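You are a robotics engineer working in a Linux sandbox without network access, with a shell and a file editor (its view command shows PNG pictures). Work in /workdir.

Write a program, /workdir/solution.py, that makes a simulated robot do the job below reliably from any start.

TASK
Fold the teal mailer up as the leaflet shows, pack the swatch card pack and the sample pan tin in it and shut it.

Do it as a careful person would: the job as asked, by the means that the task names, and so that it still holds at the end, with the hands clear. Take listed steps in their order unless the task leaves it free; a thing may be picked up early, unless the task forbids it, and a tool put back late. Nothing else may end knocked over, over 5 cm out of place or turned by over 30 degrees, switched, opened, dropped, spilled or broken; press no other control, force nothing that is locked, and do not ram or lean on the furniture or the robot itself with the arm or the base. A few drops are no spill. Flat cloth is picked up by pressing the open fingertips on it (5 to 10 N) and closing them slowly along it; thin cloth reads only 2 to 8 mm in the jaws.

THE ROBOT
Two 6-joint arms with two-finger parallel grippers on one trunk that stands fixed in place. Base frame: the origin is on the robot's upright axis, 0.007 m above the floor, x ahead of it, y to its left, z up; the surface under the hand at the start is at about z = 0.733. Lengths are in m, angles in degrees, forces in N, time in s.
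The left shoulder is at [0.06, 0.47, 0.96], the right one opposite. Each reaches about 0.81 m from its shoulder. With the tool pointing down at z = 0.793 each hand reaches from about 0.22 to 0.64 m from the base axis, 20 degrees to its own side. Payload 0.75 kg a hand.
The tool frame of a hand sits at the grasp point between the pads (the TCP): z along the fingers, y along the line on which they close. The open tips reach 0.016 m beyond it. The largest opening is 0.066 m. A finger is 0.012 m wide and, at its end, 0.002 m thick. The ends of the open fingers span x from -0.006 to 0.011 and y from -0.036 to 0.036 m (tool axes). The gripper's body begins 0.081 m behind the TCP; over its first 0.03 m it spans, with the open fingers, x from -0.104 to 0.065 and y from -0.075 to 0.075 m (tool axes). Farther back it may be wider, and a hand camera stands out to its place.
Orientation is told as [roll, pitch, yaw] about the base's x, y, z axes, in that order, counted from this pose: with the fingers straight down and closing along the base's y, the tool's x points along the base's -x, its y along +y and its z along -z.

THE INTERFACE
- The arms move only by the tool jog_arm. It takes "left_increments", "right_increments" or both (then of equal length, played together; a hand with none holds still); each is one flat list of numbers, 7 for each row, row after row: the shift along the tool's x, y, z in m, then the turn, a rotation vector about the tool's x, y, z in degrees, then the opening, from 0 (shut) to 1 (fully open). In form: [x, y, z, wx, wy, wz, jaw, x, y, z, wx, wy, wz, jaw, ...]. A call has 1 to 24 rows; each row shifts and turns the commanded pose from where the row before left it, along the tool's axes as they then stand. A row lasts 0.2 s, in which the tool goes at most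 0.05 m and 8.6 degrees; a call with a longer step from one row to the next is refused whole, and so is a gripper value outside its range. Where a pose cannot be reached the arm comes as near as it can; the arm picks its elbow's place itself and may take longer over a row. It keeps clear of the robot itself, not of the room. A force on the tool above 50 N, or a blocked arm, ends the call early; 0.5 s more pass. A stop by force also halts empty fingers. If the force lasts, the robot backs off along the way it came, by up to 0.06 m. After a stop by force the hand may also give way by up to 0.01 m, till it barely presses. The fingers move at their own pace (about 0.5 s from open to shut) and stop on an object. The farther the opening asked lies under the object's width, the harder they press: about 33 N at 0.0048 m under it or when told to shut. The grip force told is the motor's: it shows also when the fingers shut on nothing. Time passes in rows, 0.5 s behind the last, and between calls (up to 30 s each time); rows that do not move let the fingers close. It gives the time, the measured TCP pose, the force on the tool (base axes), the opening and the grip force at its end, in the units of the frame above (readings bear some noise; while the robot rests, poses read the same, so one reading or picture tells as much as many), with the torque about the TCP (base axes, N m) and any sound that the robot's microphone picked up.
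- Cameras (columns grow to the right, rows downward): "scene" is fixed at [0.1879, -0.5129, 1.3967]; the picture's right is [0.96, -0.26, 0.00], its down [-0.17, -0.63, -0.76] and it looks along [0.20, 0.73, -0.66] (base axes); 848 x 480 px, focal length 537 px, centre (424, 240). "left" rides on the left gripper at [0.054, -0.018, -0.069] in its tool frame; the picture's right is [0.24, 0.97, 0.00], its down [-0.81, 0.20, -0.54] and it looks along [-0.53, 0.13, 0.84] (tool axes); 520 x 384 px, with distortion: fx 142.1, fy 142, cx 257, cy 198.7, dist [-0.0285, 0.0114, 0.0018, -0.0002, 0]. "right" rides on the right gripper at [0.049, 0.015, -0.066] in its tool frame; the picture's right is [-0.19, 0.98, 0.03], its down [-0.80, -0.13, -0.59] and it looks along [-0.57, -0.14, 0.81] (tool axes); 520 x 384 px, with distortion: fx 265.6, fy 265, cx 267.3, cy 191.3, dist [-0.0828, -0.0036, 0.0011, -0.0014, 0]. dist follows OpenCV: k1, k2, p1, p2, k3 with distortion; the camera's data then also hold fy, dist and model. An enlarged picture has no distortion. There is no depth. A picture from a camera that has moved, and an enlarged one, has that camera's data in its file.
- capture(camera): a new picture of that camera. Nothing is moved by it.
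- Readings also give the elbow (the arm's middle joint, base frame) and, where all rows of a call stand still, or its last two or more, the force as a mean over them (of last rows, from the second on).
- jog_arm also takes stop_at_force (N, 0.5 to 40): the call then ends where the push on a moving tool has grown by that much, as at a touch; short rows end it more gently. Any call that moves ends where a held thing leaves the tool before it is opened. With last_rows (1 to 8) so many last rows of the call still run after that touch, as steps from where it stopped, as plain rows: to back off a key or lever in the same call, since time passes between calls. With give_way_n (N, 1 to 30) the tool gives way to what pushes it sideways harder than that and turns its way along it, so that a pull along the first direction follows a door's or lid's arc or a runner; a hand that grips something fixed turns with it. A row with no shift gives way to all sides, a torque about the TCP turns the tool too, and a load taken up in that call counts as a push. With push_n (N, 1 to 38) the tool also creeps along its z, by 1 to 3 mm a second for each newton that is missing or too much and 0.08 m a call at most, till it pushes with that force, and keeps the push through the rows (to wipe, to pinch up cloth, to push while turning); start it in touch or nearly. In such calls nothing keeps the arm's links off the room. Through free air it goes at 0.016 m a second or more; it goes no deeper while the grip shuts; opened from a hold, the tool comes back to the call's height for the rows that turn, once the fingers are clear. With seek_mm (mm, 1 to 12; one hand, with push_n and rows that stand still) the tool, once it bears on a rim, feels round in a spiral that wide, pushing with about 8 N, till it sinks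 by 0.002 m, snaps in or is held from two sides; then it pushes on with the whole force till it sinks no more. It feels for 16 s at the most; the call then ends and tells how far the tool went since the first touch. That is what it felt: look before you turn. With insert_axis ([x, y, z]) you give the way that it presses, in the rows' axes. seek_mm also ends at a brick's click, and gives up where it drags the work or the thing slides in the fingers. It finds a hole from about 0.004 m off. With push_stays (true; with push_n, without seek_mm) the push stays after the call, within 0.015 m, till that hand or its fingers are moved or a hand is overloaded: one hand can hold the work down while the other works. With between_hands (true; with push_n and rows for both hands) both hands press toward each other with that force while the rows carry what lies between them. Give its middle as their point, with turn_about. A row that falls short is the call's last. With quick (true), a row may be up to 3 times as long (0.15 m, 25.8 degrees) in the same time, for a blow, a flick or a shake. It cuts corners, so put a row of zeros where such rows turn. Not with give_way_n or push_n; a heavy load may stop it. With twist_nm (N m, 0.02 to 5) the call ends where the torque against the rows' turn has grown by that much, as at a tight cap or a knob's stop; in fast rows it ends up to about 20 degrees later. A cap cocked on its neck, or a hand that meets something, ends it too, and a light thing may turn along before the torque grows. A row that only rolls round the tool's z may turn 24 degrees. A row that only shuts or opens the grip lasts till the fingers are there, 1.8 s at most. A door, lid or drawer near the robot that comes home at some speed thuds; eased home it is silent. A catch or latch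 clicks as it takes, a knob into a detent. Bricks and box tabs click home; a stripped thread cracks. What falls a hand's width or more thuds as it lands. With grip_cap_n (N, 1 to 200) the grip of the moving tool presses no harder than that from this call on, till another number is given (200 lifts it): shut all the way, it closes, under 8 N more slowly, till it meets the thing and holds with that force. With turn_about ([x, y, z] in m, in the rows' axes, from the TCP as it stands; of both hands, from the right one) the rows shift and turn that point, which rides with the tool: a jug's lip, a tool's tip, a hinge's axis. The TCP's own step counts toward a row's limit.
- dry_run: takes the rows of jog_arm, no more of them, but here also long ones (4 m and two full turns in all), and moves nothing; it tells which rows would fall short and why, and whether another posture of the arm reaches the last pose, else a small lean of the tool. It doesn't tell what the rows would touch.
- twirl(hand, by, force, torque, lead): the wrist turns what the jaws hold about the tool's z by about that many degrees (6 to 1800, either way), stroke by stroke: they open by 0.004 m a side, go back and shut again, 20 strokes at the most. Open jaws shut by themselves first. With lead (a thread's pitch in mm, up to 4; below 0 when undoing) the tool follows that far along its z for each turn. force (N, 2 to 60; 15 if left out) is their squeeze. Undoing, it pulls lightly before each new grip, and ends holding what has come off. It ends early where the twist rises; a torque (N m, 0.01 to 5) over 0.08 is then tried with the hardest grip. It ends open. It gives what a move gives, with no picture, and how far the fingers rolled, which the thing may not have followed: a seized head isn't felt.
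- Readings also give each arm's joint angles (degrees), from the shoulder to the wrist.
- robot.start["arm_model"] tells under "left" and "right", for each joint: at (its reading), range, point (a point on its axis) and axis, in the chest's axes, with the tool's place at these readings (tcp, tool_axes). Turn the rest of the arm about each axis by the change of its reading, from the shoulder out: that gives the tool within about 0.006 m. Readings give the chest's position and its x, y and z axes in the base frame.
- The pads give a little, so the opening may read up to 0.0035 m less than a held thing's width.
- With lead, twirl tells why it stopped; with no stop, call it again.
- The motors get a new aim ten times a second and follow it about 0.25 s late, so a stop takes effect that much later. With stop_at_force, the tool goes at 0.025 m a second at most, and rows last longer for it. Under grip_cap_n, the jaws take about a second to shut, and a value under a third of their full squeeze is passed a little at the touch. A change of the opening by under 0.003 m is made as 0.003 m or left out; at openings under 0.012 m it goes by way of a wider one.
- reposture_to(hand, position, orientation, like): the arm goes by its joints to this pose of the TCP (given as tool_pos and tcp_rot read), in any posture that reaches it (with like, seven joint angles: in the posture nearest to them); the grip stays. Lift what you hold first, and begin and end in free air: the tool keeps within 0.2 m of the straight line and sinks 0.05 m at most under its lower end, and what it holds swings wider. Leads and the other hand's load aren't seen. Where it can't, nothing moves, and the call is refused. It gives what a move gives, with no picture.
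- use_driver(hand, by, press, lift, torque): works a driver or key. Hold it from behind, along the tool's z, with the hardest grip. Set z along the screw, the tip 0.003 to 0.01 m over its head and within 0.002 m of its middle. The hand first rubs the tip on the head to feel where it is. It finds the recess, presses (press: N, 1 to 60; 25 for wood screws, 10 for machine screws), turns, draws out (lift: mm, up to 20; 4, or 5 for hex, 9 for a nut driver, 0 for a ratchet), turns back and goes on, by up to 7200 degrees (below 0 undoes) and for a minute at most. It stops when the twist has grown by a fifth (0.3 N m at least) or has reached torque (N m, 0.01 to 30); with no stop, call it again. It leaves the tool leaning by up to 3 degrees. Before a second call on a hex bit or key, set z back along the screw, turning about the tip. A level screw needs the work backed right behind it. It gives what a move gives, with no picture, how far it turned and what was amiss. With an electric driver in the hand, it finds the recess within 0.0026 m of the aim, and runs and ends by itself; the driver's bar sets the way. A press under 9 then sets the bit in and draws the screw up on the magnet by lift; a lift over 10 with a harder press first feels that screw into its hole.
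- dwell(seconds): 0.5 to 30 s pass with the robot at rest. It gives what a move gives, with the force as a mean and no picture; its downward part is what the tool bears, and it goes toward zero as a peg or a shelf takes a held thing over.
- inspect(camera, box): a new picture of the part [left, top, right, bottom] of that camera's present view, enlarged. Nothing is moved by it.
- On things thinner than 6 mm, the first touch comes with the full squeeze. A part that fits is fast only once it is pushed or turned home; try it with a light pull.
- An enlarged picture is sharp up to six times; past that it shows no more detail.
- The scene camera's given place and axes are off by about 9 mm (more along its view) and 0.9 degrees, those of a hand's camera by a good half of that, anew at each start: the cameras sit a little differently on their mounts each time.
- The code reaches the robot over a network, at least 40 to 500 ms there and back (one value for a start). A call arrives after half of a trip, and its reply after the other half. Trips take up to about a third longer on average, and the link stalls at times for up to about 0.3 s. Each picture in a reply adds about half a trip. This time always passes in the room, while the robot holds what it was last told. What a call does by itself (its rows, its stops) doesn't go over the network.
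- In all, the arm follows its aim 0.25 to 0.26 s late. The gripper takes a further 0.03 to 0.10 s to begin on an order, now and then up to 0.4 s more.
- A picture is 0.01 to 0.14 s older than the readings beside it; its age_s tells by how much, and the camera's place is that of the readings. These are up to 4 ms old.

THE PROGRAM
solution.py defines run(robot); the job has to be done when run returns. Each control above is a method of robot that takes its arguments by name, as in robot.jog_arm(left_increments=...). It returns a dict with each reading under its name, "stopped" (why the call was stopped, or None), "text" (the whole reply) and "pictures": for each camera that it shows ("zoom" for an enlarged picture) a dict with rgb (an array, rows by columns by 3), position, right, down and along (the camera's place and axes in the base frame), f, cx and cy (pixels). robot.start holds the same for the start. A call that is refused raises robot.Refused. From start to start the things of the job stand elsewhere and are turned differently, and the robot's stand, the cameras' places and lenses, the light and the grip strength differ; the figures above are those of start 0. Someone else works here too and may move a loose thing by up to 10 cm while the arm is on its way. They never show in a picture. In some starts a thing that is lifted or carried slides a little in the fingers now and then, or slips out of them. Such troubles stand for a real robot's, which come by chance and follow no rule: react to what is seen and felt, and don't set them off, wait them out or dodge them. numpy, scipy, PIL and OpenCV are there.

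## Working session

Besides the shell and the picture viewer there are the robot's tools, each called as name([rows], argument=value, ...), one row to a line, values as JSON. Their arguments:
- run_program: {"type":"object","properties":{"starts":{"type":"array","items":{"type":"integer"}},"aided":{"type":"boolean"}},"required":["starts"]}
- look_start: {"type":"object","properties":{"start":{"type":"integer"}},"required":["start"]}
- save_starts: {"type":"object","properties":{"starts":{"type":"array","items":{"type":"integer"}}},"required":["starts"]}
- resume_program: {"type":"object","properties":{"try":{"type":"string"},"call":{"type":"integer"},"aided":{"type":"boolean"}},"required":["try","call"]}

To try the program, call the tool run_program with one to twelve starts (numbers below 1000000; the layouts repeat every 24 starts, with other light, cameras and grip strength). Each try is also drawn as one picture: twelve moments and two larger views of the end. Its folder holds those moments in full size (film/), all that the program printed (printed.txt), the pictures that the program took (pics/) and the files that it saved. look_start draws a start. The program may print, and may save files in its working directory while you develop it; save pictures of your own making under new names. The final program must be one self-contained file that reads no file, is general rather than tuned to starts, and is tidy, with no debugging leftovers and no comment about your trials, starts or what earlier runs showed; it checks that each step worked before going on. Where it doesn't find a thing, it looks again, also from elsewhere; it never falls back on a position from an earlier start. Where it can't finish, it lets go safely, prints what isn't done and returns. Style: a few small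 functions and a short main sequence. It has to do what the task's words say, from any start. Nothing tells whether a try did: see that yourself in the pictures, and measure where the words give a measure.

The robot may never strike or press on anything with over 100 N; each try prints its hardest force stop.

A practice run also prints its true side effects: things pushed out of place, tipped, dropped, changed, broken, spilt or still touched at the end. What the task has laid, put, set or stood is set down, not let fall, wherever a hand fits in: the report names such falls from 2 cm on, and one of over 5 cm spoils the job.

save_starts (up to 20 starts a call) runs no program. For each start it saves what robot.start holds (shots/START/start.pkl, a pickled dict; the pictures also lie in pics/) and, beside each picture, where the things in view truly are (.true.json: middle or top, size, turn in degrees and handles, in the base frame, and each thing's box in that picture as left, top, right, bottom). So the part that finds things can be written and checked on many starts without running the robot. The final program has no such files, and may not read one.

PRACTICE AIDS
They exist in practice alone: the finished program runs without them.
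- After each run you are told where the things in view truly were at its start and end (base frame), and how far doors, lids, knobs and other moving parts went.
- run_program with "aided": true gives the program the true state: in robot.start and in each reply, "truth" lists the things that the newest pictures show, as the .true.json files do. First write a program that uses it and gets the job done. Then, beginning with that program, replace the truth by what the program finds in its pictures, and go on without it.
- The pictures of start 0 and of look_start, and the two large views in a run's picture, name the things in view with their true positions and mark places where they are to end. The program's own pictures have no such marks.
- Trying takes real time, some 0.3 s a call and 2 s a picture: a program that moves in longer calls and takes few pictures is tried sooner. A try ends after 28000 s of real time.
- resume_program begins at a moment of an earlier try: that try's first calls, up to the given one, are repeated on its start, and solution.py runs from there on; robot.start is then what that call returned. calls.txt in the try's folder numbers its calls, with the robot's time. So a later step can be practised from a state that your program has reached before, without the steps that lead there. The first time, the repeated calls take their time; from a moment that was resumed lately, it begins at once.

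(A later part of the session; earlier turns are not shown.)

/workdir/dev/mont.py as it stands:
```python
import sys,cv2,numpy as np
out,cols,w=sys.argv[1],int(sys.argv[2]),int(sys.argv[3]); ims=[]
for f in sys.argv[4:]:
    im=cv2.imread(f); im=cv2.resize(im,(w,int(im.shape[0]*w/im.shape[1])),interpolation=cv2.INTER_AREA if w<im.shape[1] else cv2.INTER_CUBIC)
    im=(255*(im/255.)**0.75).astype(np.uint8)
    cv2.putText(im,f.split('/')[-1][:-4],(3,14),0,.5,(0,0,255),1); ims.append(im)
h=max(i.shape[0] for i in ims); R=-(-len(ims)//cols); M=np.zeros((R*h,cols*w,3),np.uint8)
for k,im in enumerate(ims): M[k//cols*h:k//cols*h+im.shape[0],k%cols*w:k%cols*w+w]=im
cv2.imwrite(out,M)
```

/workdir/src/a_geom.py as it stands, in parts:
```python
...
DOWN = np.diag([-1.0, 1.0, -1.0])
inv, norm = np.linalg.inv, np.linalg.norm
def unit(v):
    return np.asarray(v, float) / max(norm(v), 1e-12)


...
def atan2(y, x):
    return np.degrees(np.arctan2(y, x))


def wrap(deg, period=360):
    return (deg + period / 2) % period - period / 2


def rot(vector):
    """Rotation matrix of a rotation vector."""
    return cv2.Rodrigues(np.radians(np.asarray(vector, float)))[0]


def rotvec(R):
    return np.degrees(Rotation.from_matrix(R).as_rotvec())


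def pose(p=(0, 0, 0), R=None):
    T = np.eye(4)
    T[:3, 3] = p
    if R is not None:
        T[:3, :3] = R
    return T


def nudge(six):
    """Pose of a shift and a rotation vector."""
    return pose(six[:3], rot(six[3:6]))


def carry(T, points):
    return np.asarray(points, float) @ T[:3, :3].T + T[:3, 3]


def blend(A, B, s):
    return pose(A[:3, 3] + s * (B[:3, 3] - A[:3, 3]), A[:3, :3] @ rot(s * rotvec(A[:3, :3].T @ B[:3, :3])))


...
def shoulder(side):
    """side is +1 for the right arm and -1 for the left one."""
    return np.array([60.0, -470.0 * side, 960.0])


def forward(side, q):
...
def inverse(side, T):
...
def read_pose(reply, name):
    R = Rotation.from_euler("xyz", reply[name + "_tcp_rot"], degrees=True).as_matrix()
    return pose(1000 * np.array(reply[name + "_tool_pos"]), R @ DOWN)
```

```bash
cd /workdir
cat > src/b_model.py <<'E'
# ---------------------------------------------------------------- the mailer: x to its right, y to its lid, z up

CARD = 3.0


def build_panels():
    """name -> (parent, a point of the crease, the way out from it, outline), all on the flat blank."""
    def both(half):
        return half + [(-x, y) for x, y in half[::-1]]

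    ear = [(80, 54.8), (124, 54.8), (127, 58), (127, 92), (102, 106.5), (80, 107.8)]
    wing = [(72, 113), (80, 114), (90, 118.5), (100, 127), (110, 138.5), (120.5, 153.5), (120.5, 185.5), (72, 202.7)]
    tuck = [(67.3, 209.3), (67.3, 242), (65.8, 249.7), (61.4, 256.1), (55, 260.5), (47.3, 262)]
    panels = {
        "base": (None, (0, 0), (0, 0), both([(83.3, -51.5), (83.3, 51.5)])),
        "front": ("base", (0, -51.5), (0, -1), both([(4, -99), (9, -103), (11, -109.3), (80, -109.3), (80, -51.5)])),
        "back": ("base", (0, 51.5), (0, 1), both([(80, 51.5), (80, 109.4)])),
        "lid": ("back", (0, 109.4), (0, 1), both([(72, 109.4), (72, 209.3)])),
        "tuck": ("lid", (0, 209.3), (0, 1), both(tuck)),
    }
    for s in (1, -1):
        for name, parent, x, outline in (
                ("front ear", "front", 80, [(x, -y) for x, y in ear[::-1]]),
                ("back ear", "back", 80, ear),
                ("wing", "lid", 72, wing),
                ("outer", "base", 83.3, [(83.3, -52.8), (141.3, -52.8), (141.3, 52.8), (83.3, 52.8)]),
                ("top", ("outer", s), 141.3, [(141.3, -48.7), (148.1, -48.5), (148.1, 48.5), (141.3, 48.7)]),
                ("inner", ("top", s), 148.1, [(148.1, -48.5), (203, -45.7), (203, 45.7), (148.1, 48.5)])):
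            panels[name, s] = (parent, (s * x, 0), (s, 0), [(s * u, v) for u, v in outline[::s]])
    return {name: (parent, np.array([*at, CARD / 2]), np.array([*out, 0.0]), np.array(outline, float))
            for name, (parent, at, out, outline) in panels.items()}


PANELS = build_panels()


def panel_poses(angles):
    """Where each panel of the flat blank is carried to in the mailer's frame, for these crease angles."""
    poses = {}
    for name, (parent, at, out, _) in PANELS.items():
        R = rot(angles.get(name, 0) * np.array([out[1], -out[0], 0]))
        poses[name] = poses[parent] @ pose(at - R @ at, R) if parent else np.eye(4)
    return poses


def inside(outline, points):
    x, y = points[..., :1], points[..., 1:2]
    (x0, y0), (x1, y1) = outline.T, np.roll(outline, -1, 0).T
    return (((y0 > y) != (y1 > y)) & (x < x0 + (y - y0) * (x1 - x0) / (y1 - y0 + 1e-12))).sum(-1) % 2 == 1


def on_blank(points):
    return np.any([inside(outline, points) for *_, outline in PANELS.values()], 0)


def rim_samples(outline, pitch):
    """Points along an anticlockwise outline, with their outward normals."""
    points, normals = [], []
    for a, b in zip(outline, np.roll(outline, -1, 0)):
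        count = int(norm(b - a) / pitch)
        for k in range(count):
            points.append([*(a + (b - a) * (k + 0.5) / count), 0])
            normals.append(unit([b[1] - a[1], a[0] - b[0], 0]))
    return np.array(points), np.array(normals)


def blank_rim():
    points, normals = map(np.vstack, zip(*(rim_samples(outline, 5) for *_, outline in PANELS.values())))
    free = ~on_blank(points + 6 * normals) & ~((abs(points[:, 0]) > 200) & (abs(points[:, 1]) < 14))
    return points[free] + CARD * Z, normals[free]


RIM, RIM_NORMALS = blank_rim()


E
cat > src/c_vision.py <<'E'
# ---------------------------------------------------------------- pictures

class View:
    """A picture with its lens model and the camera's pose."""

    def __init__(self, picture):
        self.lens = picture
        u, _, v = np.linalg.svd(np.c_[picture["right"], picture["down"], picture["along"]])
        self.told = self.pose = pose(1000 * np.array(picture["position"]), u @ v)
        self.rgb = cv2.GaussianBlur(picture["rgb"].astype(np.float32), (0, 0), 0.8)
        red, cyan = self.rgb[..., 0], self.rgb[..., 1:].mean(2)
        self.teal = (cyan - red) / (cyan + 15) > 0.2
        self.dark = (self.rgb.max(2) < 70) & ~self.teal
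        self.size = np.array(self.teal.shape[::-1])

    def pixels(self, local):
        """Pixels of points in the camera's frame, and which of them are in the picture."""
        xy = local[:, :2] / np.maximum(local[:, 2:], 1)
        seen = local[:, 2] > 10
        if "dist" in self.lens:
            k1, k2, p1, p2, _ = self.lens["dist"]
            x, y = np.clip(xy, -3, 3).T
            r2 = x * x + y * y
            seen &= (r2 < 4) & (1 + 3 * k1 * r2 + 5 * k2 * r2 ** 2 > 0.35)
            gain = 1 + k1 * r2 + k2 * r2 ** 2
            xy = np.c_[x * gain + 2 * p1 * x * y + p2 * (r2 + 2 * x * x),
                       y * gain + 2 * p2 * x * y + p1 * (r2 + 2 * y * y)]
        uv = xy * [self.lens["f"], self.lens.get("fy", self.lens["f"])] + [self.lens["cx"] - 0.5, self.lens["cy"] - 0.5]
        return uv, seen & (uv > 3).all(1) & (uv < self.size - 4).all(1)

    def project(self, points):
        return self.pixels(carry(inv(self.pose), points))

    def sample(self, image, uv, seen):
        """The image's values at these pixels, and zero where they aren't seen."""
        u, v = np.where(seen[:, None], uv + 0.5, 0).astype(int).T
        return (image[v, u].T * seen).T

    def evidence(self):
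        """+1 on teal card, -1 on anything else, 0 where the robot may be in the way."""
        return np.where(self.teal, 1.0, np.where(self.dark, 0.0, -1.0))

    def profiles(self, local, tangents, normals, reach):
        """Colours across model edges (camera frame): pixels, image normals, offsets, colours, which are seen."""
        uv, seen = self.pixels(local)
        along = self.pixels(local + tangents)[0] - uv
        across = np.c_[along[:, 1], -along[:, 0]] / (norm(along, axis=1, keepdims=True) + 1e-9)
        across *= np.sign(((self.pixels(local + normals)[0] - uv) * across).sum(1))[:, None]
        offsets = np.arange(-reach, reach + 0.1, 0.5)
        grid = np.clip(uv[:, None] + across[:, None] * offsets[:, None], -10, 2000).astype(np.float32)
        colours = cv2.remap(self.rgb, grid[..., 0], grid[..., 1], cv2.INTER_LINEAR, borderMode=cv2.BORDER_REPLICATE)
        return uv, across, offsets, colours, seen


def plane_grid(xs, ys, z):
    x, y = np.meshgrid(xs, ys, indexing="ij")
    return np.stack([x, y, np.full(x.shape, z)], -1).astype(float)


def search_blank(views, table):
    """Rough pose of the flat blank and how well it matches (0 to 1), by sliding its shape over the table."""
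    cell = 8
    grid = plane_grid(np.arange(-150, 1000, cell), np.arange(-850, 850, cell), table)
    votes = sum(v.sample(v.evidence(), *v.project(grid.reshape(-1, 3))) for v in views)
    votes = np.clip(votes, -1, 1).reshape(grid.shape[:2]).astype(np.float32)
    patch = plane_grid(*[np.arange(-36, 37) * cell] * 2, 0)
    shape = on_blank(patch).astype(np.float32)
    shape = (2 * shape - cv2.dilate(shape, np.ones((5, 5))))
    best = (-1, None)
    for yaw in range(0, 360, 3):
        turned = cv2.warpAffine(shape, cv2.getRotationMatrix2D((36, 36), yaw, 1), shape.shape)
        _, score, _, (j, i) = cv2.minMaxLoc(cv2.matchTemplate(votes, turned, cv2.TM_CCORR))
        if score > best[0]:
            best = score, pose(grid[i + 36, j + 36], rot(yaw * Z))
    return best[1], best[0] / abs(shape).sum()


def match_rim(view, blank, reach):
    """Finds the flat blank's rim (blank: its pose in the camera's frame) within reach pixels of where it should be."""
    turn = blank[:3, :3].T
    uv, across, offsets, colours, found = view.profiles(
        carry(blank, RIM), np.cross(Z, RIM_NORMALS) @ turn, RIM_NORMALS @ turn, reach + 5)
    around = (cv2.dilate(view.teal.astype(np.uint8), np.ones((21, 21))) > 0) & ~view.teal & ~view.dark
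    teal, table = np.median(view.rgb[view.teal][::7], 0), unit(np.median(view.rgb[around][::3], 0))
    axis = teal - table * (teal @ table)
    level = colours @ axis / (axis @ teal)
    drop = level[:, :-2] - level[:, 2:]
    rows, k = np.arange(len(RIM)), 8 + drop[:, 8:-8].argmax(1)
    window = np.arange(-5, 6)
    weight = np.maximum(drop[rows[:, None], k[:, None] + window] - 0.3 * drop[rows, k][:, None], 0)
    shift = offsets[k + 1] + 0.5 * (weight @ window) / (weight.sum(1) + 1e-9)
    found &= (level[rows, k - 7] > 0.4) & (level[rows, k + 9] < 0.25) & (colours[rows, k + 9].max(1) > 80)
    return found, (uv + across * shift[:, None])[found], across[found]


def fit_blank(view, blank, slack):
    """Pose of the flat blank in the camera's frame with its covariance, from a guess up to slack degrees off."""
    if view.teal.sum() < 1500:
        return None
    guess = inv(view.pose) @ blank
    probes = carry(guess, np.vstack([RIM[::2] + d * RIM_NORMALS[::2] for d in (-18, -6, 6, 18)]))
    expected, evidence = np.where(on_blank(carry(inv(guess), probes)), 1, -1), view.evidence()

    def agreement(turn):
        uv, seen = view.pixels(probes @ turn.T)
        return (view.sample(evidence, uv, seen) * expected - 0.5 * seen).sum()

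    steps = np.arange(-slack, slack + 0.1, max(1.0, slack / 7))
    fit = pose(R=max((rot([a, b, 0]) for a in steps for b in steps), key=agreement)) @ guess
    for reach in (12, 8, 4, 2):
        found, uv, across = match_rim(view, fit, reach)
        if found.sum() < 70:
            return None
        result = least_squares(lambda v: ((view.pixels(carry(nudge(v) @ fit, RIM[found]))[0] - uv) * across).sum(1),
                               np.zeros(6), loss="cauchy", f_scale=reach / 4, max_nfev=12)
        fit = nudge(result.x) @ fit
    if np.median(abs(result.fun)) > 0.45:
        return None
    return fit, inv(result.jac.T @ result.jac + 1e-6 * np.eye(6))


E
cat > src/d_robot.py <<'E'
# ---------------------------------------------------------------- moving the arms

OPEN = 66.0
DEAD_BAND = np.array([0.16, 0.9, 0.45, 0.05, 0.24, 0.1])
SAG = np.array([0, 0.25, 0.1, 0, 0, 0])
ERROR_SPREAD = np.array([1.5, 1, 1, 3, 2, 3, 2, 2, 2, 0.4, 0.4, 0.4, 5, 5, 5, 1, 1, 1])


class Trouble(Exception):
    """A step can't be done."""


class Arm:
    """One arm: what it was told, where it should be, and how its readings differ from the truth."""

    def __init__(self, name, side, start):
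        self.name, self.side = name, side
        self.error = np.zeros(18)  # joint offsets, the foot's pose, the camera's pose
        self.way = np.zeros(6)  # which way each joint last turned
        self.jaw = 1000 * start[name + "_gripper_width"]
        self.read(start)
        self.command = self.aim = self.reading

    def read(self, reply):
        self.reading = read_pose(reply, self.name)
        self.force = np.array(reply.get(self.name + "_mean force", reply[self.name + "_force"]))
        self.width = 1000 * reply[self.name + "_gripper_width"]

    def foot(self, error):
        return pose(shoulder(self.side)) @ nudge(error[6:12]) @ pose(-shoulder(self.side))

    def true_pose(self, reading, error):
        return self.foot(error) @ forward(self.side, inverse(self.side, reading) + error[:6])

    def camera_pose(self, view, error):
        return self.true_pose(view.reading, error) @ inv(view.reading) @ view.told @ nudge(error[12:])

    def now(self):
        return self.true_pose(self.reading, self.error)

    def joints(self, T):
        return inverse(self.side, inv(self.foot(self.error)) @ T) - self.error[:6]

    def row(self, T, jaw):
        """The row that takes the tool to the true pose T, leading each joint by its friction."""
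        q = self.joints(T)
        self.way = np.clip(self.way + (q - self.joints(self.aim)) / 0.1, -1, 1)
        command = forward(self.side, q + DEAD_BAND * self.way - SAG)
        step = inv(self.command) @ command
        self.command, self.aim, self.jaw = command, T, jaw
        return [float(v) for v in (*step[:3, 3] / 1000, *rotvec(step[:3, :3]), np.clip(jaw / OPEN, 0, 1))]

    def restart(self):
        self.command, self.aim, self.way = self.reading, self.now(), np.zeros(6)


class Rig:
    """Both arms and the cameras."""

    def __init__(self, robot):
        self.robot = robot
        self.arms = {1: Arm("right", 1, robot.start), -1: Arm("left", -1, robot.start)}
        self.scene_error = np.zeros(6)

    def play(self, paths, **options):
        """Runs side -> [(pose, jaw), ...], one entry a row. False if the robot cut it short."""
        count = max(map(len, paths.values()))
        for first in range(0, count, 24):
            rows = {self.arms[s].name + "_increments":
                    [v for k in range(first, min(count, first + 24)) for v in self.arms[s].row(*path[min(k, len(path) - 1)])]
                    for s, path in paths.items()}
            self.reply = self.robot.jog_arm(**rows, **options)
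            for arm in self.arms.values():
                arm.read(self.reply)
            if self.reply["stopped"] or "out of reach" in self.reply["text"]:
                for s in paths:
                    self.arms[s].restart()
                return False
        return True

    def move(self, goals, jaws=None, step=28.0, turn=5.0, **options):
        """Takes hands through side -> pose or list of poses, in step with each other."""
        jaws = jaws or {}
        goals = {**{s: self.arms[s].aim for s in jaws}, **goals}
        routes = {s: [self.arms[s].aim, *np.reshape(g, (-1, 4, 4))] for s, g in goals.items()}
        paths = {s: [] for s in routes}
        for k in range(1, max(map(len, routes.values()))):
            legs = {s: (r[min(k - 1, len(r) - 1)], r[min(k, len(r) - 1)]) for s, r in routes.items()}
            count = 1 + int(max(max(norm((B - A)[:3, 3]) / step, norm(rotvec(A[:3, :3].T @ B[:3, :3])) / turn)
                                for A, B in legs.values()))
            for s, (A, B) in legs.items():
                paths[s] += [(blend(A, B, (i + 1) / count), jaws.get(s, self.arms[s].jaw)) for i in range(count)]
        return self.play(paths, **options)

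    def look(self, side):
        arm = self.arms[side]
        view = View(self.robot.capture(camera=arm.name)["pictures"][arm.name])
        view.side, view.reading = side, arm.reading
        view.pose = arm.camera_pose(view, arm.error)
        return view

    def look_from_scene(self, point, size):
        """An enlarged picture of the scene camera that shows size mm around a point."""
        lens, point = self.scene.lens, np.array([point], float)
        half = 0.5 * size * lens["f"] / carry(inv(self.scene.pose), point)[0, 2] * self.scene.size / self.scene.size[1]
        half = np.minimum(half, self.scene.size / 2)
        middle = np.clip(self.scene.project(point)[0][0], half, self.scene.size - half)
        box = [int(v) for v in (*(middle - half), *(middle + half))]
        view = View(self.robot.inspect(camera="scene", box=box)["pictures"]["zoom"])
        view.side, view.pose = 0, view.told @ nudge(self.scene_error)
        return view

    def calibrate(self, sightings, blank):
        """Fits the errors of arms and cameras to [(view, pose of the blank in it, covariance)]; gives the blank's pose."""
        floor = np.diag([0.4, 0.4, 0.4, 0.1, 0.1, 0.1]) ** 2
        weights = [np.linalg.cholesky(inv(cov + floor * abs(view.side))).T for view, _, cov in sightings]
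        spread = np.r_[100, 100, 15, 20, 9, 9, 15, 0.9, 0.9, 0.9, ERROR_SPREAD, ERROR_SPREAD]

        def unpack(v):
            return blank @ nudge([*v[:3], 0, 0, v[3]]), v[4:10], {1: v[10:28], -1: v[28:]}

        def misfit(v):
            placed, scene_error, errors = unpack(v)
            parts = [v / spread]
            for (view, seen, _), weight in zip(sightings, weights):
                s = view.side
                camera = self.arms[s].camera_pose(view, errors[s]) if s else view.told @ nudge(scene_error)
                off = seen @ inv(placed) @ camera
                parts.append(weight @ np.r_[off[:3, 3], rotvec(off[:3, :3])])
            return np.concatenate(parts)

        first = np.r_[np.zeros(4), self.scene_error, self.arms[1].error, self.arms[-1].error]
        result = least_squares(misfit, first, x_scale=spread, loss="soft_l1", f_scale=3, max_nfev=15)
        placed, self.scene_error, errors = unpack(result.x)
        self.scene.pose = self.scene.told @ nudge(self.scene_error)
        for s, arm in self.arms.items():
            q = arm.joints(arm.aim)
            arm.error = errors[s]
            arm.aim = arm.true_pose(forward(s, q), arm.error)
        return placed


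def tool(z, y):
    """Orientation with the fingers along z, closing along y as nearly as may be."""
    x = unit(np.cross(y, z))
    return np.c_[x, np.cross(unit(z), x), unit(z)]


def parked(side):
    return pose([300, -400 * side, 1010], DOWN)


def survey(rig):
    """Finds the flat blank and calibrates both arms on it."""
    views = {name: View(picture) for name, picture in rig.robot.start["pictures"].items()}
    rig.scene = views["scene"]
    blank, _ = search_blank(views.values(), 742)
    sightings = []
    for s in (1, -1):
        rig.move({-s: parked(-s)})
        middle = carry(blank, [0, 40, 0])
        spot = np.array([np.clip(middle[0], 340, 420), -s * max(-s * middle[1], -30), middle[2]])
        for dx, dy, height, roll, pitch, yaw in ((0, 60, 190, 0, 0, 0), (30, 40, 120, 40, 0, 0), (0, 0, 100, 15, -25, 40),
                                                 (-30, 0, 90, 35, 0, 90), (40, 80, 110, -10, 15, 130), (50, 20, 100, 10, 20, 50)):
            R = rot(s * roll * X) @ rot(pitch * Y) @ rot(s * yaw * Z) @ DOWN
            rig.move({s: [pose(spot + [dx, -s * dy, 0] - height * R[:, 2], R)] * 3})
            view = rig.look(s)
            fit = fit_blank(view, blank, 10)
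            if fit:
                sightings.append((view, *fit))
        rig.move({s: parked(s)})
        blank = rig.calibrate(sightings, blank)
    view = rig.look_from_scene(carry(blank, [0, 60, 0]), 450)
    fit = fit_blank(view, blank, 3)
    if fit:
        sightings.append((view, *fit))
    print("sightings", [v.side for v, *_ in sightings])
    return rig.calibrate(sightings, blank)


E
cat > dev/devtools.py <<'E'
import pickle, os, time, json
np.set_printoptions(precision=1,suppress=True,linewidth=200)
SHORT={'front wall':'front','back wall':'back','lid':'lid','tuck flap':'tuck'}
for _n,_s in(('right',1),('left',-1)):
    for _a,_b in(('front ear','front ear'),('back ear','back ear'),('lid wing','wing'),('outer wall','outer'),('wall top','top'),('inner wall','inner')): SHORT[_n+' '+_a]=(_b,_s)
def nm(k): return k if isinstance(k,str) else ('R' if k[1]>0 else 'L')+{'front ear':'fe','back ear':'be'}.get(k[0],k[0][:3])
class Spy:
    def __init__(s,robot):
        s._r=robot; s.start=robot.start; s.Refused=robot.Refused; s.truth={}; s.n=0; s.t=0; s.fresh=set(); s._note(robot.start)
    def _note(s,r):
        s.t=r.get('t',s.t)
        if r.get('truth'):
            s.fresh=set()
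            for t in r['truth']:
                k=t['name'].replace('teal mailer ',''); k=SHORT.get(k,k); s.truth[k]=t; s.fresh.add(k)
    def __getattr__(s,name):
        def f(**k):
            r=getattr(s._r,name)(**k); s.n+=1; s._note(r)
            if name=='jog_arm':
                x=[l for l in r['text'].split('\n') if not l.startswith(('left_','right_','chest','t:')) and 'allow' not in l]
                if x: print('  !!',s.n,' | '.join(x)[:260])
            return r
        return f
    def angles(s): return ' '.join(f"{nm(k)}={t['now']:.0f}{'' if k in s.fresh else '?'}" for k,t in sorted(s.truth.items(),key=lambda a:nm(a[0])) if 'now' in t and abs(t['now'])>.5)
    def box(s):
        t=s.truth['teal mailer']; return pose(1000*np.array(t['centre'])-1.5*Z,rot(t['yaw']*Z))
def checkpoint(name,spy,rig,**kw):
    rig.move({s:a.aim for s,a in rig.arms.items()})
    r=rig.robot; rig.robot=None
    pickle.dump((rig,spy.n,spy.truth,kw),open(name+'.ck','wb')); rig.robot=r
    print('CHECKPOINT',name,'call',spy.n,'t',spy.t)
def restore(path,spy):
    rig,spy.n,truth,kw=pickle.load(open(path,'rb')); rig.robot=spy; spy.truth={**truth,**spy.truth}
    return rig,kw
E
cat > mk.sh <<'E'
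#!/bin/bash
# usage: mk.sh <<EOF (run function) EOF
cat src/[a-y]_*.py dev/devtools.py - > solution.py; python3 -m py_compile solution.py
E
chmod +x mk.sh
cat > dev/t1.py <<'E'
exec(open('solution.py').read())
P=json.load(open('dev/poses.json'))
for i in range(24):
    s=pickle.load(open(f'shots/{i}/start.pkl','rb')); t=time.time()
    B,sc=search_blank([View(p) for p in s['pictures'].values()],742)
    print(i,B[:2,3]-1000*np.array(P[i][:2]),round(wrap(atan2(B[1,0],B[0,0])-np.degrees(P[i][2]))),round(sc,2),round(time.time()-t,1),end=' | ')
E
./mk.sh <<'E'
def run(robot):
    spy=Spy(robot); rig=Rig(spy)
    for a in rig.arms.values(): a.command=a.aim=pose(a.reading[:3,3],DOWN)
    B=survey(rig); D=inv(spy.box())@B
    print('blank vs truth',D[:3,3],rotvec(D[:3,:3]),rig.scene_error,[a.error for a in rig.arms.values()],os.getcwd())
    checkpoint('cal',spy,rig,B=B)
E
python3 dev/t1.py
```

```text
0 [ -4.3 -17.7] 1 0.73 0.1 | 1 [4.8 8.4] -1 0.8 0.1 | 2 [-21.9 -22.4] 2 0.74 0.1 | 3 [0.  5.3] 1 0.87 0.1 | 4 [-2.5 12.2] 0 0.84 0.1 | 5 [  0.  -25.1] 0 0.73 0.1 | 6 [ 5.3 -4. ] -1 0.83 0.1 | 7 [-48.  -29.2] 0 0.61 0.1 | 8 [-6.1  2.2] 1 0.83 0.1 | 9 [  1.2 -14. ] 2 0.81 0.1 | 10 [ 3.7 -1.1] 0 0.81 0.1 | 11 [-17.  -25.2] 2 0.81 0.1 | 12 [-2.1 -5.1] -1 0.84 0.1 | 13 [ -6.1 -11.1] 1 0.83 0.1 | 14 [3.2 3.9] 1 0.83 0.1 | 15 [-15.8   6.4] 2 0.83 0.1 | 16 [-8.8  0.7] 2 0.68 0.1 | 17 [-27.6 -23.3] -2 0.79 0.1 | 18 [-15.3 -14.7] 4 0.57 0.1 | 19 [-7.  23.1] -1 0.77 0.1 | 20 [ 9.2 10.8] 2 0.85 0.1 | 21 [-20.3  -1. ] 0 0.83 0.1 | 22 [ 8.5 10.5] -5 0.82 0.1 | 23 [ 0.1 -3.9] 1 0.87 0.1 | 
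```

run_program(starts=[23], aided=true)

```text
start 23: the program crashed; ended at 62 s after 30 calls; force stops 0; side effects: none; picture: runs/008_start23/film.png
truly, at the start (base frame, m): teal mailer middle [0.37, 0.098, 0.749], turned -97.0 degrees; swatch card pack middle [0.332, -0.267, 0.756], turned 110.0 degrees; teal mailer inside top [0.374, 0.097, 0.751], turned -97.0 degrees; sample pan tin middle [0.589, 0.262, 0.758], turned -125.0 degrees; teal mailer right inner wall middle [0.349, -0.077, 0.749], turned to -0.0 degrees (shut 90.0, open 0.0); teal mailer right wall top middle [0.353, -0.046, 0.749], turned to -0.0 degrees (shut 90.0, open 0.0); teal mailer right outer wall middle [0.357, -0.014, 0.749], turned to -0.0 degrees (shut 90.0, open 0.0); teal mailer right front ear middle [0.279, 0.005, 0.749], turned to -0.0 degrees (shut 90.0, open 0.0); teal mailer right back ear middle [0.436, -0.013, 0.749], turned to 0.0 degrees (shut 90.0, open 0.0); teal mailer right lid wing middle [0.518, -0.013, 0.749], turned to 0.0 degrees (shut 90.0, open 0.0); teal mailer left front ear middle [0.303, 0.209, 0.749], turned to -0.0 degrees (shut 90.0, open 0.0); teal mailer front wall middle [0.29, 0.107, 0.749], turned to -0.0 degrees (shut 90.0, open 0.0); teal mailer back wall middle [0.45, 0.088, 0.749], turned to -0.0 degrees (shut 90.0, open 0.0); teal mailer left outer wall middle [0.383, 0.21, 0.749], turned to -0.0 degrees (shut 90.0, open 0.0); teal mailer left wall top middle [0.387, 0.242, 0.749], turned to -0.0 degrees (shut 90.0, open 0.0); teal mailer left inner wall middle [0.391, 0.273, 0.749], turned to -0.0 degrees (shut 90.0, open 0.0)
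truly, at the end (base frame, m): teal mailer middle [0.37, 0.098, 0.749], turned -97.0 degrees; swatch card pack middle [0.332, -0.267, 0.756], turned 110.0 degrees; teal mailer inside top [0.374, 0.097, 0.751], turned -97.0 degrees; sample pan tin middle [0.589, 0.262, 0.758], turned -125.0 degrees; teal mailer left inner wall middle [0.391, 0.273, 0.749], turned to -0.0 degrees (shut 90.0, open 0.0); teal mailer left wall top middle [0.387, 0.242, 0.749], turned to -0.0 degrees (shut 90.0, open 0.0); teal mailer left front ear middle [0.303, 0.209, 0.749], turned to -0.0 degrees (shut 90.0, open 0.0); teal mailer left outer wall middle [0.383, 0.21, 0.749], turned to -0.0 degrees (shut 90.0, open 0.0); teal mailer left back ear middle [0.461, 0.19, 0.749], turned to 0.0 degrees (shut 90.0, open 0.0); teal mailer front wall middle [0.29, 0.107, 0.749], turned to -0.0 degrees (shut 90.0, open 0.0); teal mailer right inner wall middle [0.349, -0.077, 0.749], turned to -0.0 degrees (shut 90.0, open 0.0); teal mailer left lid wing middle [0.54, 0.171, 0.749], turned to 0.0 degrees (shut 90.0, open 0.0); teal mailer back wall middle [0.45, 0.088, 0.749], turned to -0.0 degrees (shut 90.0, open 0.0); teal mailer right wall top middle [0.353, -0.046, 0.749], turned to -0.0 degrees (shut 90.0, open 0.0)
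truly, parts that move: teal mailer right inner wall turns from 90 (shut) to 0 (open) degrees: -0 at the start, -0 to -0 on the way, -0 at the end; teal mailer right wall top turns from 90 (shut) to 0 (open) degrees: -0 at the start, -0 to -0 on the way, -0 at the end; teal mailer right outer wall turns from 90 (shut) to 0 (open) degrees: -0 at the start, -0 to -0 on the way, -0 at the end; teal mailer right front ear turns from 90 (shut) to 0 (open) degrees: -0 at the start, -0 to -0 on the way, -0 at the end; teal mailer right back ear turns from 90 (shut) to 0 (open) degrees: 0 at the start, 0 to 0 on the way, 0 at the end; teal mailer right lid wing turns from 90 (shut) to 0 (open) degrees: 0 at the start, 0 to 0 on the way, 0 at the end; teal mailer left front ear turns from 90 (shut) to 0 (open) degrees: -0 at the start, -0 to -0 on the way, -0 at the end; teal mailer front wall turns from 90 (shut) to 0 (open) degrees: -0 at the start, -0 to -0 on the way, -0 at the end
  !! 10 right hand out of reach, approached as far as the arm can: row 9 (row 9: joint 2 at its end (1 is at the shoulder); short by 0.014 m and 5.0 degrees)
sightings [1, 1, 1, 1, 1, 1, -1, -1, -1, -1, -1, -1, 0]
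blank vs truth [-0.3  0.7  0.2] [0.  0.  0.3] [ 1.5 -9.6 15.3 -0.4 -0.2  0.2] [array([ 1.6, -0.2,  0.1, -4.2, -1.1, -2.2,  0. ,  1.5,  0.4,  0. ,  0.2,  0.1,  3.5,  3.7, -3.3, -0.2,  0.6, -0.1]), array([-0.1, -0.1,  0. , -0.1,  0.2,  1. ,  0.1, -1. , -0.6,  0.2, -0.2,  0. ,  5.3, -2. , -6.5, -0.5,  0.2, -0.2])] /workdir/runs/008_start23
Traceback (most recent call last):
  File "solution.py", line 516, in run
    checkpoint('cal',spy,rig,B=B)
    ~~~~~~~~~~^^^^^^^^^^^^^^^^^^^
  File "solution.py", line 506, in checkpoint
    pickle.dump((rig,spy.n,spy.truth,kw),open(name+'.ck','wb')); rig.robot=r
    ~~~~~~~~~~~^^^^^^^^^^^^^^^^^^^^^^^^^^^^^^^^^^^^^^^^^^^^^^^^
_pickle.PicklingError: Can't pickle <class '<run_path>.Rig'>: import of module '<run_path>' failed
```

```bash
cd /workdir && python3 - <<'E'
s=open('dev/devtools.py').read()
s=s[:s.index('def checkpoint')]+'''class _P(pickle.Pickler):
    def persistent_id(s,o): return o.__name__ if isinstance(o,type) and globals().get(o.__name__) is o and o.__module__==__name__ else None
class _U(pickle.Unpickler):
    def persistent_load(s,n): return globals()[n]
def dump(o,path):
    with open(path,'wb') as f: _P(f).dump(o)
def load(path): return _U(open(path,'rb')).load()
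def checkpoint(name,spy,rig,**kw):
    rig.move({s:a.aim for s,a in rig.arms.items()})
    r=rig.robot; rig.robot=None
    dump((rig,spy.n,spy.truth,kw),name+'.ck'); rig.robot=r
    print('CHECKPOINT',name,'call',spy.n,'t',spy.t)
def restore(path,spy):
    rig,spy.n,truth,kw=load('/workdir/runs/'+path+'.ck'); rig.robot=spy; spy.truth={**truth,**spy.truth}
    return rig,kw
'''
open('dev/devtools.py','w').write(s)
E
./mk.sh <<'E'
def run(robot):
    spy=Spy(robot); rig=Rig(spy)
    for a in rig.arms.values(): a.command=a.aim=pose(a.reading[:3,3],DOWN)
    B=survey(rig); D=inv(spy.box())@B
    checkpoint('cal',spy,rig,B=B)
    C=rig.scene.pose; V=[]
    p=np.array([400,130,880.]); d=unit(p-C[:3,3]); z=unit(np.cross(np.cross(d,-Z),d))
    for s in (-1,1):
      if s==1:
        rig.move({-1:parked(-1)}); p=np.array([400,60,880.]); d=unit(p-C[:3,3]); z=unit(np.cross(np.cross(d,-Z),d))
        for a in (0,-90,-180):
            x=rot(a*z)@-d; R=np.c_[x,np.cross(z,x),z]
            for j in (66,0):
                rig.move({1:[pose(p,R)]*4},{1:j}); T=rig.arms[1].now()
                V.append((a,j,T,rig.look_from_scene(carry(T,[0,0,-90]),280),rig.look_from_scene(carry(T,[0,0,-25]),100)))
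      for j in (66,30,0):
        rig.move({s:[rig.arms[s].aim]*4},{s:j}); V.append((s,rig.arms[s].width,rig.arms[s].now(),rig.look(s)))
    dump(V,'V.pkl')
    print(robot.dry_run(right_increments=[0,0.3,0,0,0,0,1]))
E
```

```text
(no output)
```

run_program(starts=[23], aided=true)

```text
start 23: the program ran to its end; ended at 106 s after 63 calls; force stops 0; side effects: none; picture: runs/009_start23/film.png
truly, at the start (base frame, m): teal mailer middle [0.37, 0.098, 0.749], turned -97.0 degrees; swatch card pack middle [0.332, -0.267, 0.756], turned 110.0 degrees; teal mailer inside top [0.374, 0.097, 0.751], turned -97.0 degrees; sample pan tin middle [0.589, 0.262, 0.758], turned -125.0 degrees; teal mailer right inner wall middle [0.349, -0.077, 0.749], turned to -0.0 degrees (shut 90.0, open 0.0); teal mailer right wall top middle [0.353, -0.046, 0.749], turned to -0.0 degrees (shut 90.0, open 0.0); teal mailer right outer wall middle [0.357, -0.014, 0.749], turned to -0.0 degrees (shut 90.0, open 0.0); teal mailer right front ear middle [0.279, 0.005, 0.749], turned to -0.0 degrees (shut 90.0, open 0.0); teal mailer right back ear middle [0.436, -0.013, 0.749], turned to 0.0 degrees (shut 90.0, open 0.0); teal mailer right lid wing middle [0.518, -0.013, 0.749], turned to 0.0 degrees (shut 90.0, open 0.0); teal mailer left front ear middle [0.303, 0.209, 0.749], turned to -0.0 degrees (shut 90.0, open 0.0); teal mailer front wall middle [0.29, 0.107, 0.749], turned to -0.0 degrees (shut 90.0, open 0.0); teal mailer back wall middle [0.45, 0.088, 0.749], turned to -0.0 degrees (shut 90.0, open 0.0); teal mailer left outer wall middle [0.383, 0.21, 0.749], turned to -0.0 degrees (shut 90.0, open 0.0); teal mailer left wall top middle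 [0.387, 0.242, 0.749], turned to -0.0 degrees (shut 90.0, open 0.0); teal mailer left inner wall middle [0.391, 0.273, 0.749], turned to -0.0 degrees (shut 90.0, open 0.0)
truly, at the end (base frame, m): teal mailer middle [0.37, 0.098, 0.749], turned -97.0 degrees; swatch card pack middle [0.332, -0.267, 0.756], turned 110.0 degrees; teal mailer inside top [0.374, 0.097, 0.751], turned -97.0 degrees; sample pan tin middle [0.589, 0.262, 0.758], turned -125.0 degrees; teal mailer back wall middle [0.45, 0.088, 0.749], turned to -0.0 degrees (shut 90.0, open 0.0); teal mailer right back ear middle [0.436, -0.013, 0.749], turned to 0.0 degrees (shut 90.0, open 0.0); teal mailer right outer wall middle [0.357, -0.014, 0.749], turned to -0.0 degrees (shut 90.0, open 0.0); teal mailer right wall top middle [0.353, -0.046, 0.749], turned to -0.0 degrees (shut 90.0, open 0.0); teal mailer front wall middle [0.29, 0.107, 0.749], turned to -0.0 degrees (shut 90.0, open 0.0); teal mailer lid middle [0.528, 0.079, 0.749], turned to -0.0 degrees (shut 90.0, open 0.0); teal mailer right front ear middle [0.279, 0.005, 0.749], turned to -0.0 degrees (shut 90.0, open 0.0); teal mailer right lid wing middle [0.518, -0.013, 0.749], turned to 0.0 degrees (shut 90.0, open 0.0); teal mailer left back ear middle [0.461, 0.19, 0.749], turned to 0.0 degrees (shut 90.0, open 0.0); teal mailer right inner wall middle [0.349, -0.077, 0.749], turned to -0.0 degrees (shut 90.0, open 0.0); teal mailer left outer wall middle [0.383, 0.21, 0.749], turned to -0.0 degrees (shut 90.0, open 0.0); teal mailer left front ear middle [0.303, 0.209, 0.749], turned to -0.0 degrees (shut 90.0, open 0.0)
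truly, parts that move: teal mailer right inner wall turns from 90 (shut) to 0 (open) degrees: -0 at the start, -0 to -0 on the way, -0 at the end; teal mailer right wall top turns from 90 (shut) to 0 (open) degrees: -0 at the start, -0 to -0 on the way, -0 at the end; teal mailer right outer wall turns from 90 (shut) to 0 (open) degrees: -0 at the start, -0 to -0 on the way, -0 at the end; teal mailer right front ear turns from 90 (shut) to 0 (open) degrees: -0 at the start, -0 to -0 on the way, -0 at the end; teal mailer right back ear turns from 90 (shut) to 0 (open) degrees: 0 at the start, 0 to 0 on the way, 0 at the end; teal mailer right lid wing turns from 90 (shut) to 0 (open) degrees: 0 at the start, 0 to 0 on the way, 0 at the end; teal mailer left front ear turns from 90 (shut) to 0 (open) degrees: -0 at the start, -0 to -0 on the way, -0 at the end; teal mailer front wall turns from 90 (shut) to 0 (open) degrees: -0 at the start, -0 to -0 on the way, -0 at the end
}, {'name': 'teal mailer back wall', 'centre': [0.45, 0.088, 0.749], 'moves': 'turns', 'axis': [-0.12, -0.99, 0.0], 'pivot': [0.421, 0.092, 0.749], 'now': -0.0, 'shut_open': [90.0, 0.0]}, {'name': 'teal mailer right back ear', 'centre': [0.436, -0.013, 0.749], 'handles': [[0.43, -0.03, 0.749]], 'moves': 'turns', 'axis': [-0.99, 0.12, 0.0], 'pivot': [0.441, 0.009, 0.749], 'now': 0.0, 'shut_open': [90.0, 0.0]}, {'name': 'teal mailer right outer wall', 'centre': [0.357, -0.014, 0.749], 'moves': 'turns', 'axis': [-0.99, 0.12, 0.0], 'pivot': [0.36, 0.015, 0.749], 'now': -0.0, 'shut_open': [90.0, 0.0]}, {'name': 'teal mailer right wall top', 'centre': [0.353, -0.046, 0.749], 'moves': 'turns', 'axis': [-0.99, 0.12, 0.0], 'pivot': [0.353, -0.042, 0.749], 'now': -0.0, 'shut_open': [90.0, 0.0]}, {'name': 'teal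 mailer front wall', 'centre': [0.29, 0.107, 0.749], 'moves': 'turns', 'axis': [0.12, 0.99, 0.0], 'pivot': [0.319, 0.104, 0.749], 'now': -0.0, 'shut_open': [90.0, 0.0]}, {'name': 'teal mailer lid', 'centre': [0.528, 0.079, 0.749], 'moves': 'turns', 'axis': [-0.12, -0.99, 0.0], 'pivot': [0.479, 0.085, 0.749], 'now': -0.0, 'shut_open': [90.0, 0.0]}, {'name': 'teal mailer right front ear', 'centre': [0.279, 0.005, 0.749], 'handles': [[0.281, -0.012, 0.749]], 'moves': 'turns', 'axis': [-0.99, 0.12, 0.0], 'pivot': [0.28, 0.028, 0.749], 'now': -0.0, 'shut_open': [90.0, 0.0]}, {'name': 'teal mailer right lid wing', 'centre': [0.518, -0.013, 0.749], 'handles': [[0.525, -0.034, 0.749]], 'moves': 'turns', 'axis': [-0.99, 0.12, 0.0], 'pivot': [0.518, 0.008, 0.749], 'now': 0.0, 'shut_open': [90.0, 0.0]}, {'name': 'teal mailer left back ear', 'centre': [0.461, 0.19, 0.749], 'handles': [[0.459, 0.208, 0.749]], 'moves': 'turns', 'axis': [0.99, -0.12, 0.0], 'pivot': [0.46, 0.168, 0.749], 'now': 0.0, 'shut_open': [90.0, 0.0]}, {'name': 'teal mailer right inner wall', 'centre': [0.349, -0.077, 0.749], 'handles': [[0.347, -0.098, 0.749]], 'moves': 'turns', 'axis': [-0.99, 0.12, 0.0], 'pivot': [0.352, -0.049, 0.749], 'now': -0.0, 'shut_open': [90.0, 0.0]}, {'name': 'teal mailer left outer wall', 'centre': [0.383, 0.21, 0.749], 'moves': 'turns', 'axis': [0.99, -0.12, 0.0], 'pivot': [0.38, 0.181, 0.749], 'now': -0.0, 'shut_open': [90.0, 0.0]}, {'name': 'teal mailer left front ear', 'centre': [0.303, 0.209, 0.749], 'handles': [[0.309, 0.225, 0.749]], 'moves': 'turns', 'axis': [0.99, -0.12, 0.0], 'pivot': [0.299, 0.187, 0.749], 'now': -0.0, 'shut_open': [90.0, 0.0]}], 'pictures': {}}
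```

```bash
cd /workdir && cut -c1-420 runs/009_start23/printed.txt; cat > dev/t2.py <<'E'
exec(open('solution.py').read())
V=load('runs/009_start23/V.pkl')
def rect(view,T,ax,k,r,zr,step):
    us=np.arange(-r,r,1/k); zs=np.arange(*zr,1/k); U,W=np.meshgrid(us,zs)
    P=U.reshape(-1,1)*ax+W.reshape(-1,1)*Z
    uv=view.project(carry(T,P))[0].reshape(*U.shape,2).astype(np.float32)
    o=cv2.remap((255*(view.lens['rgb'][...,::-1]/255)**.6).astype(np.uint8),uv[...,0],uv[...,1],cv2.INTER_CUBIC); g=o.copy()
    for u in range(-r,r,step): cv2.line(g,(int((u+r)*k),0),(int((u+r)*k),2000),(0,0,255) if u%(5*step)==0 else (255,255,255))
    for z in range(*zr,step): cv2.line(g,(0,int((z-zr[0])*k)),(2000,int((z-zr[0])*k)),(0,0,255) if z%(5*step)==0 else (255,255,255))
    return cv2.addWeighted(o,.7,g,.3,0)
S={(v[0],v[1]):v for v in V if len(v)==5}
a=np.hstack([rect(S[k][4],S[k][2],ax,5,50,(-80,30),10) for k,ax in(((0,66),Y),((0,0),Y),((-90,0),X))])
b=np.hstack([rect(S[k][3],S[k][2],ax,2.5,150,(-230,30),10) for k,ax in(((-180,66),Y),((-90,0),X))])
cv2.imwrite('view/m.png',np.vstack([a,b]))
E
python3 dev/t2.py
```

```text
  !! 10 right hand out of reach, approached as far as the arm can: row 9 (row 9: joint 2 at its end (1 is at the shoulder); short by 0.014 m and 5.0 degrees)
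sightings [1, 1, 1, 1, 1, 1, -1, -1, -1, -1, -1, -1, 0]
CHECKPOINT cal call 30 t 61.8
{'stopped': None, 'text': 'every row is in reach', 'every row is in reach': '', 'truth': [{'name': 'teal mailer', 'centre': [0.37, 0.098, 0.749], 'size': [0.166, 0.103, 0.003], 'yaw': -97.0, 'tilt': 0, 'foot_top_z': [0.748, 0.751]}, {'name': 'swatch card pack', 'centre': [0.332, -0.267, 0.756], 'size': [0.078, 0.052, 0.016], 'yaw': 110.0, 'tilt': 0, 'foot_top_z': [0.748, 0.764]}, {'name': 'teal mailer inside', 'top':
```

View /workdir/view/m.png

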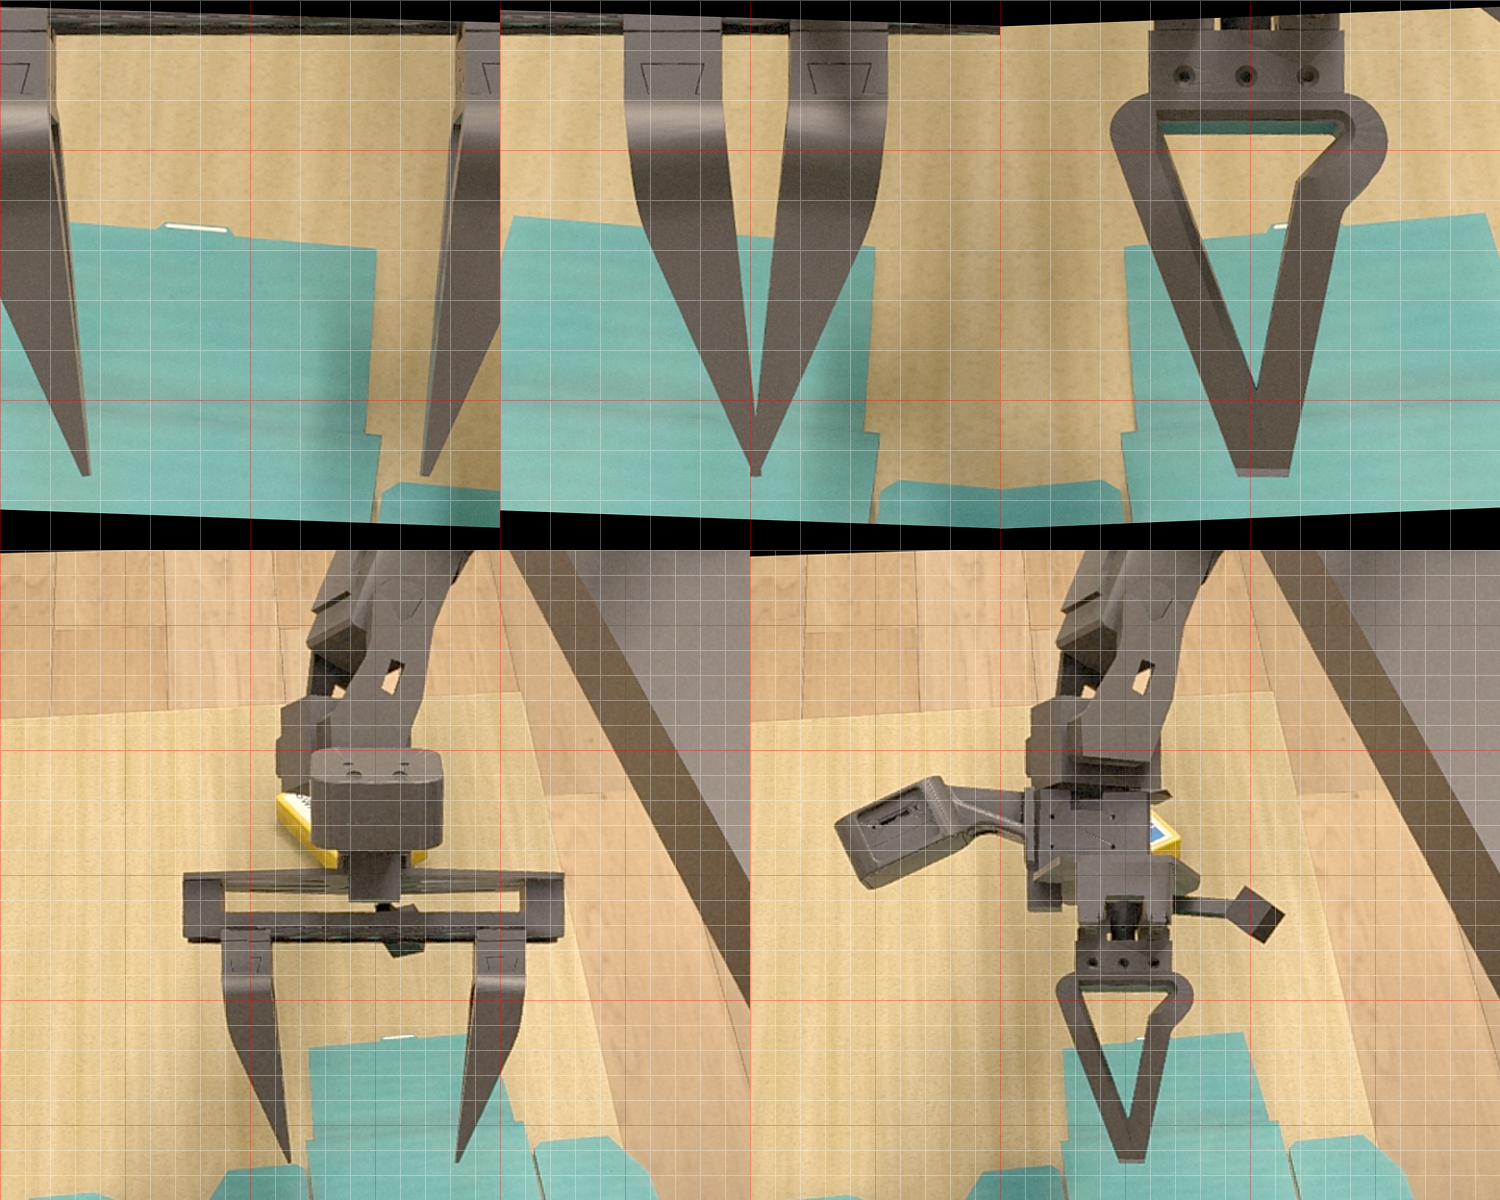

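```bash
cd /workdir
python3 - <<'E'
s=open('src/d_robot.py').read()
s=s.replace("""        self.way = np.zeros(6)  # which way each joint last turned
""","""        self.way = np.zeros(6)  # which way each joint last turned
        self.bias = -SAG
""")
s=s.replace("q + DEAD_BAND * self.way - SAG)","q + DEAD_BAND * self.way + self.bias)")
s=s.replace("""    def restart(self):
        self.command, self.aim, self.way = self.reading, self.now(), np.zeros(6)
""","""    def trim(self):
        \"\"\"Takes what the joints fall short of their aim as their bias. Only for a hand that touches nothing.\"\"\"
        self.bias = self.bias + self.joints(self.aim) - self.joints(self.now())
        self.aim = self.now()

    def restart(self):
        self.command, self.aim, self.way, self.bias = self.reading, self.now(), np.zeros(6), np.zeros(6)
""")
s=s.replace("""    def look(self, side):""","""    def settle(self, goals, jaws=None, within=0.8, **options):
        \"\"\"Like move, in free air, and then corrects what the soft joints fell short by.\"\"\"
        ok = self.move({s: [*np.reshape(g, (-1, 4, 4)), np.reshape(g, (-1, 4, 4))[-1]] for s, g in goals.items()}, jaws, **options)
        ends = {s: np.reshape(g, (-1, 4, 4))[-1] for s, g in goals.items()}
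        for _ in range(3):
            off = {s: [T, T] for s, T in ends.items() if norm((self.arms[s].now() - T)[:3, 3]) > within}
            if VERBOSE: print('   settle', [(self.arms[s].now() - T)[:3, 3] for s, T in ends.items()])
            if not off:
                break
            for s in off:
                self.arms[s].trim()
            ok = self.move(off)
        return ok

    def look(self, side):""")
open('src/d_robot.py','w').write(s)
E
cat >> dev/devtools.py <<'E'
VERBOSE=False
class Lab:
    def __init__(s,robot,ck=None):
        s.spy=Spy(robot)
        if ck: s.rig,kw=restore(ck,s.spy); s.__dict__.update(kw)
        if not hasattr(s,'T2W'): s.T2W=s.B@inv(s.spy.box())
    def sync(s):
        B=s.T2W@s.spy.box(); B[2,3]=s.B[2,3]; s.B=B
    def at(s,p,R,tip=(2.6,0,15.5)): return s.B@pose(p,R)@pose(-np.array(tip))
    def rep(s,h,tip=(2.6,0,15.5),tag=''):
        a=s.rig.arms[h]; f=lambda T:carry(inv(s.B)@T,tip); D=inv(s.B)@s.T2W@s.spy.box()
        print(s.spy.n,tag,'RL'[h<0],f(a.aim),f(a.now())-f(a.aim),'F',(a.force@s.B[:3,:3]).round().astype(int),'box',D[:3,3].round().astype(int),round(rotvec(D[:3,:3])[2]),s.spy.truth['teal mailer']['tilt'],s.spy.angles())
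    def zoom(s,p,size=200): return s.rig.look_from_scene(carry(s.B,p),size)
    def ck(s,name): checkpoint(name,s.spy,s.rig,B=s.B,T2W=s.T2W)
E
./mk.sh <<'E'
VERBOSE=True
def run(robot):
    L=Lab(robot,'009_start23/cal'); rig=L.rig; at=L.at
    RL=tool([.3,0,-1],-X); RR=tool([-1.3,0,-1],-X); tip=(2.6,-34.5,15.5)
    rig.move({-1:at([-30,0,80],RL),1:at([215,-25,80],RR,tip)},{-1:0,1:66})
    rig.settle({-1:at([-30,0,10],RL),1:at([215,-25,7],RR,tip)})
    for z in (3,1,-1,-2):
        rig.move({-1:at([-30,0,z+3-(z<-1)*2],RL),1:at([215,-25,z],RR,tip)}); L.rep(-1); L.rep(1,tip)
    for x in (208,205,203,201,199,197,195,190,185):
        rig.move({1:at([x,-25,-1.5],RR,tip)},step=2); L.rep(1,tip)
        if x in(203,195): L.zoom([200,-25,10],100)
        if norm(rig.arms[1].force)>25: break
    L.ck('under')
E
```

```text
(no output)
```

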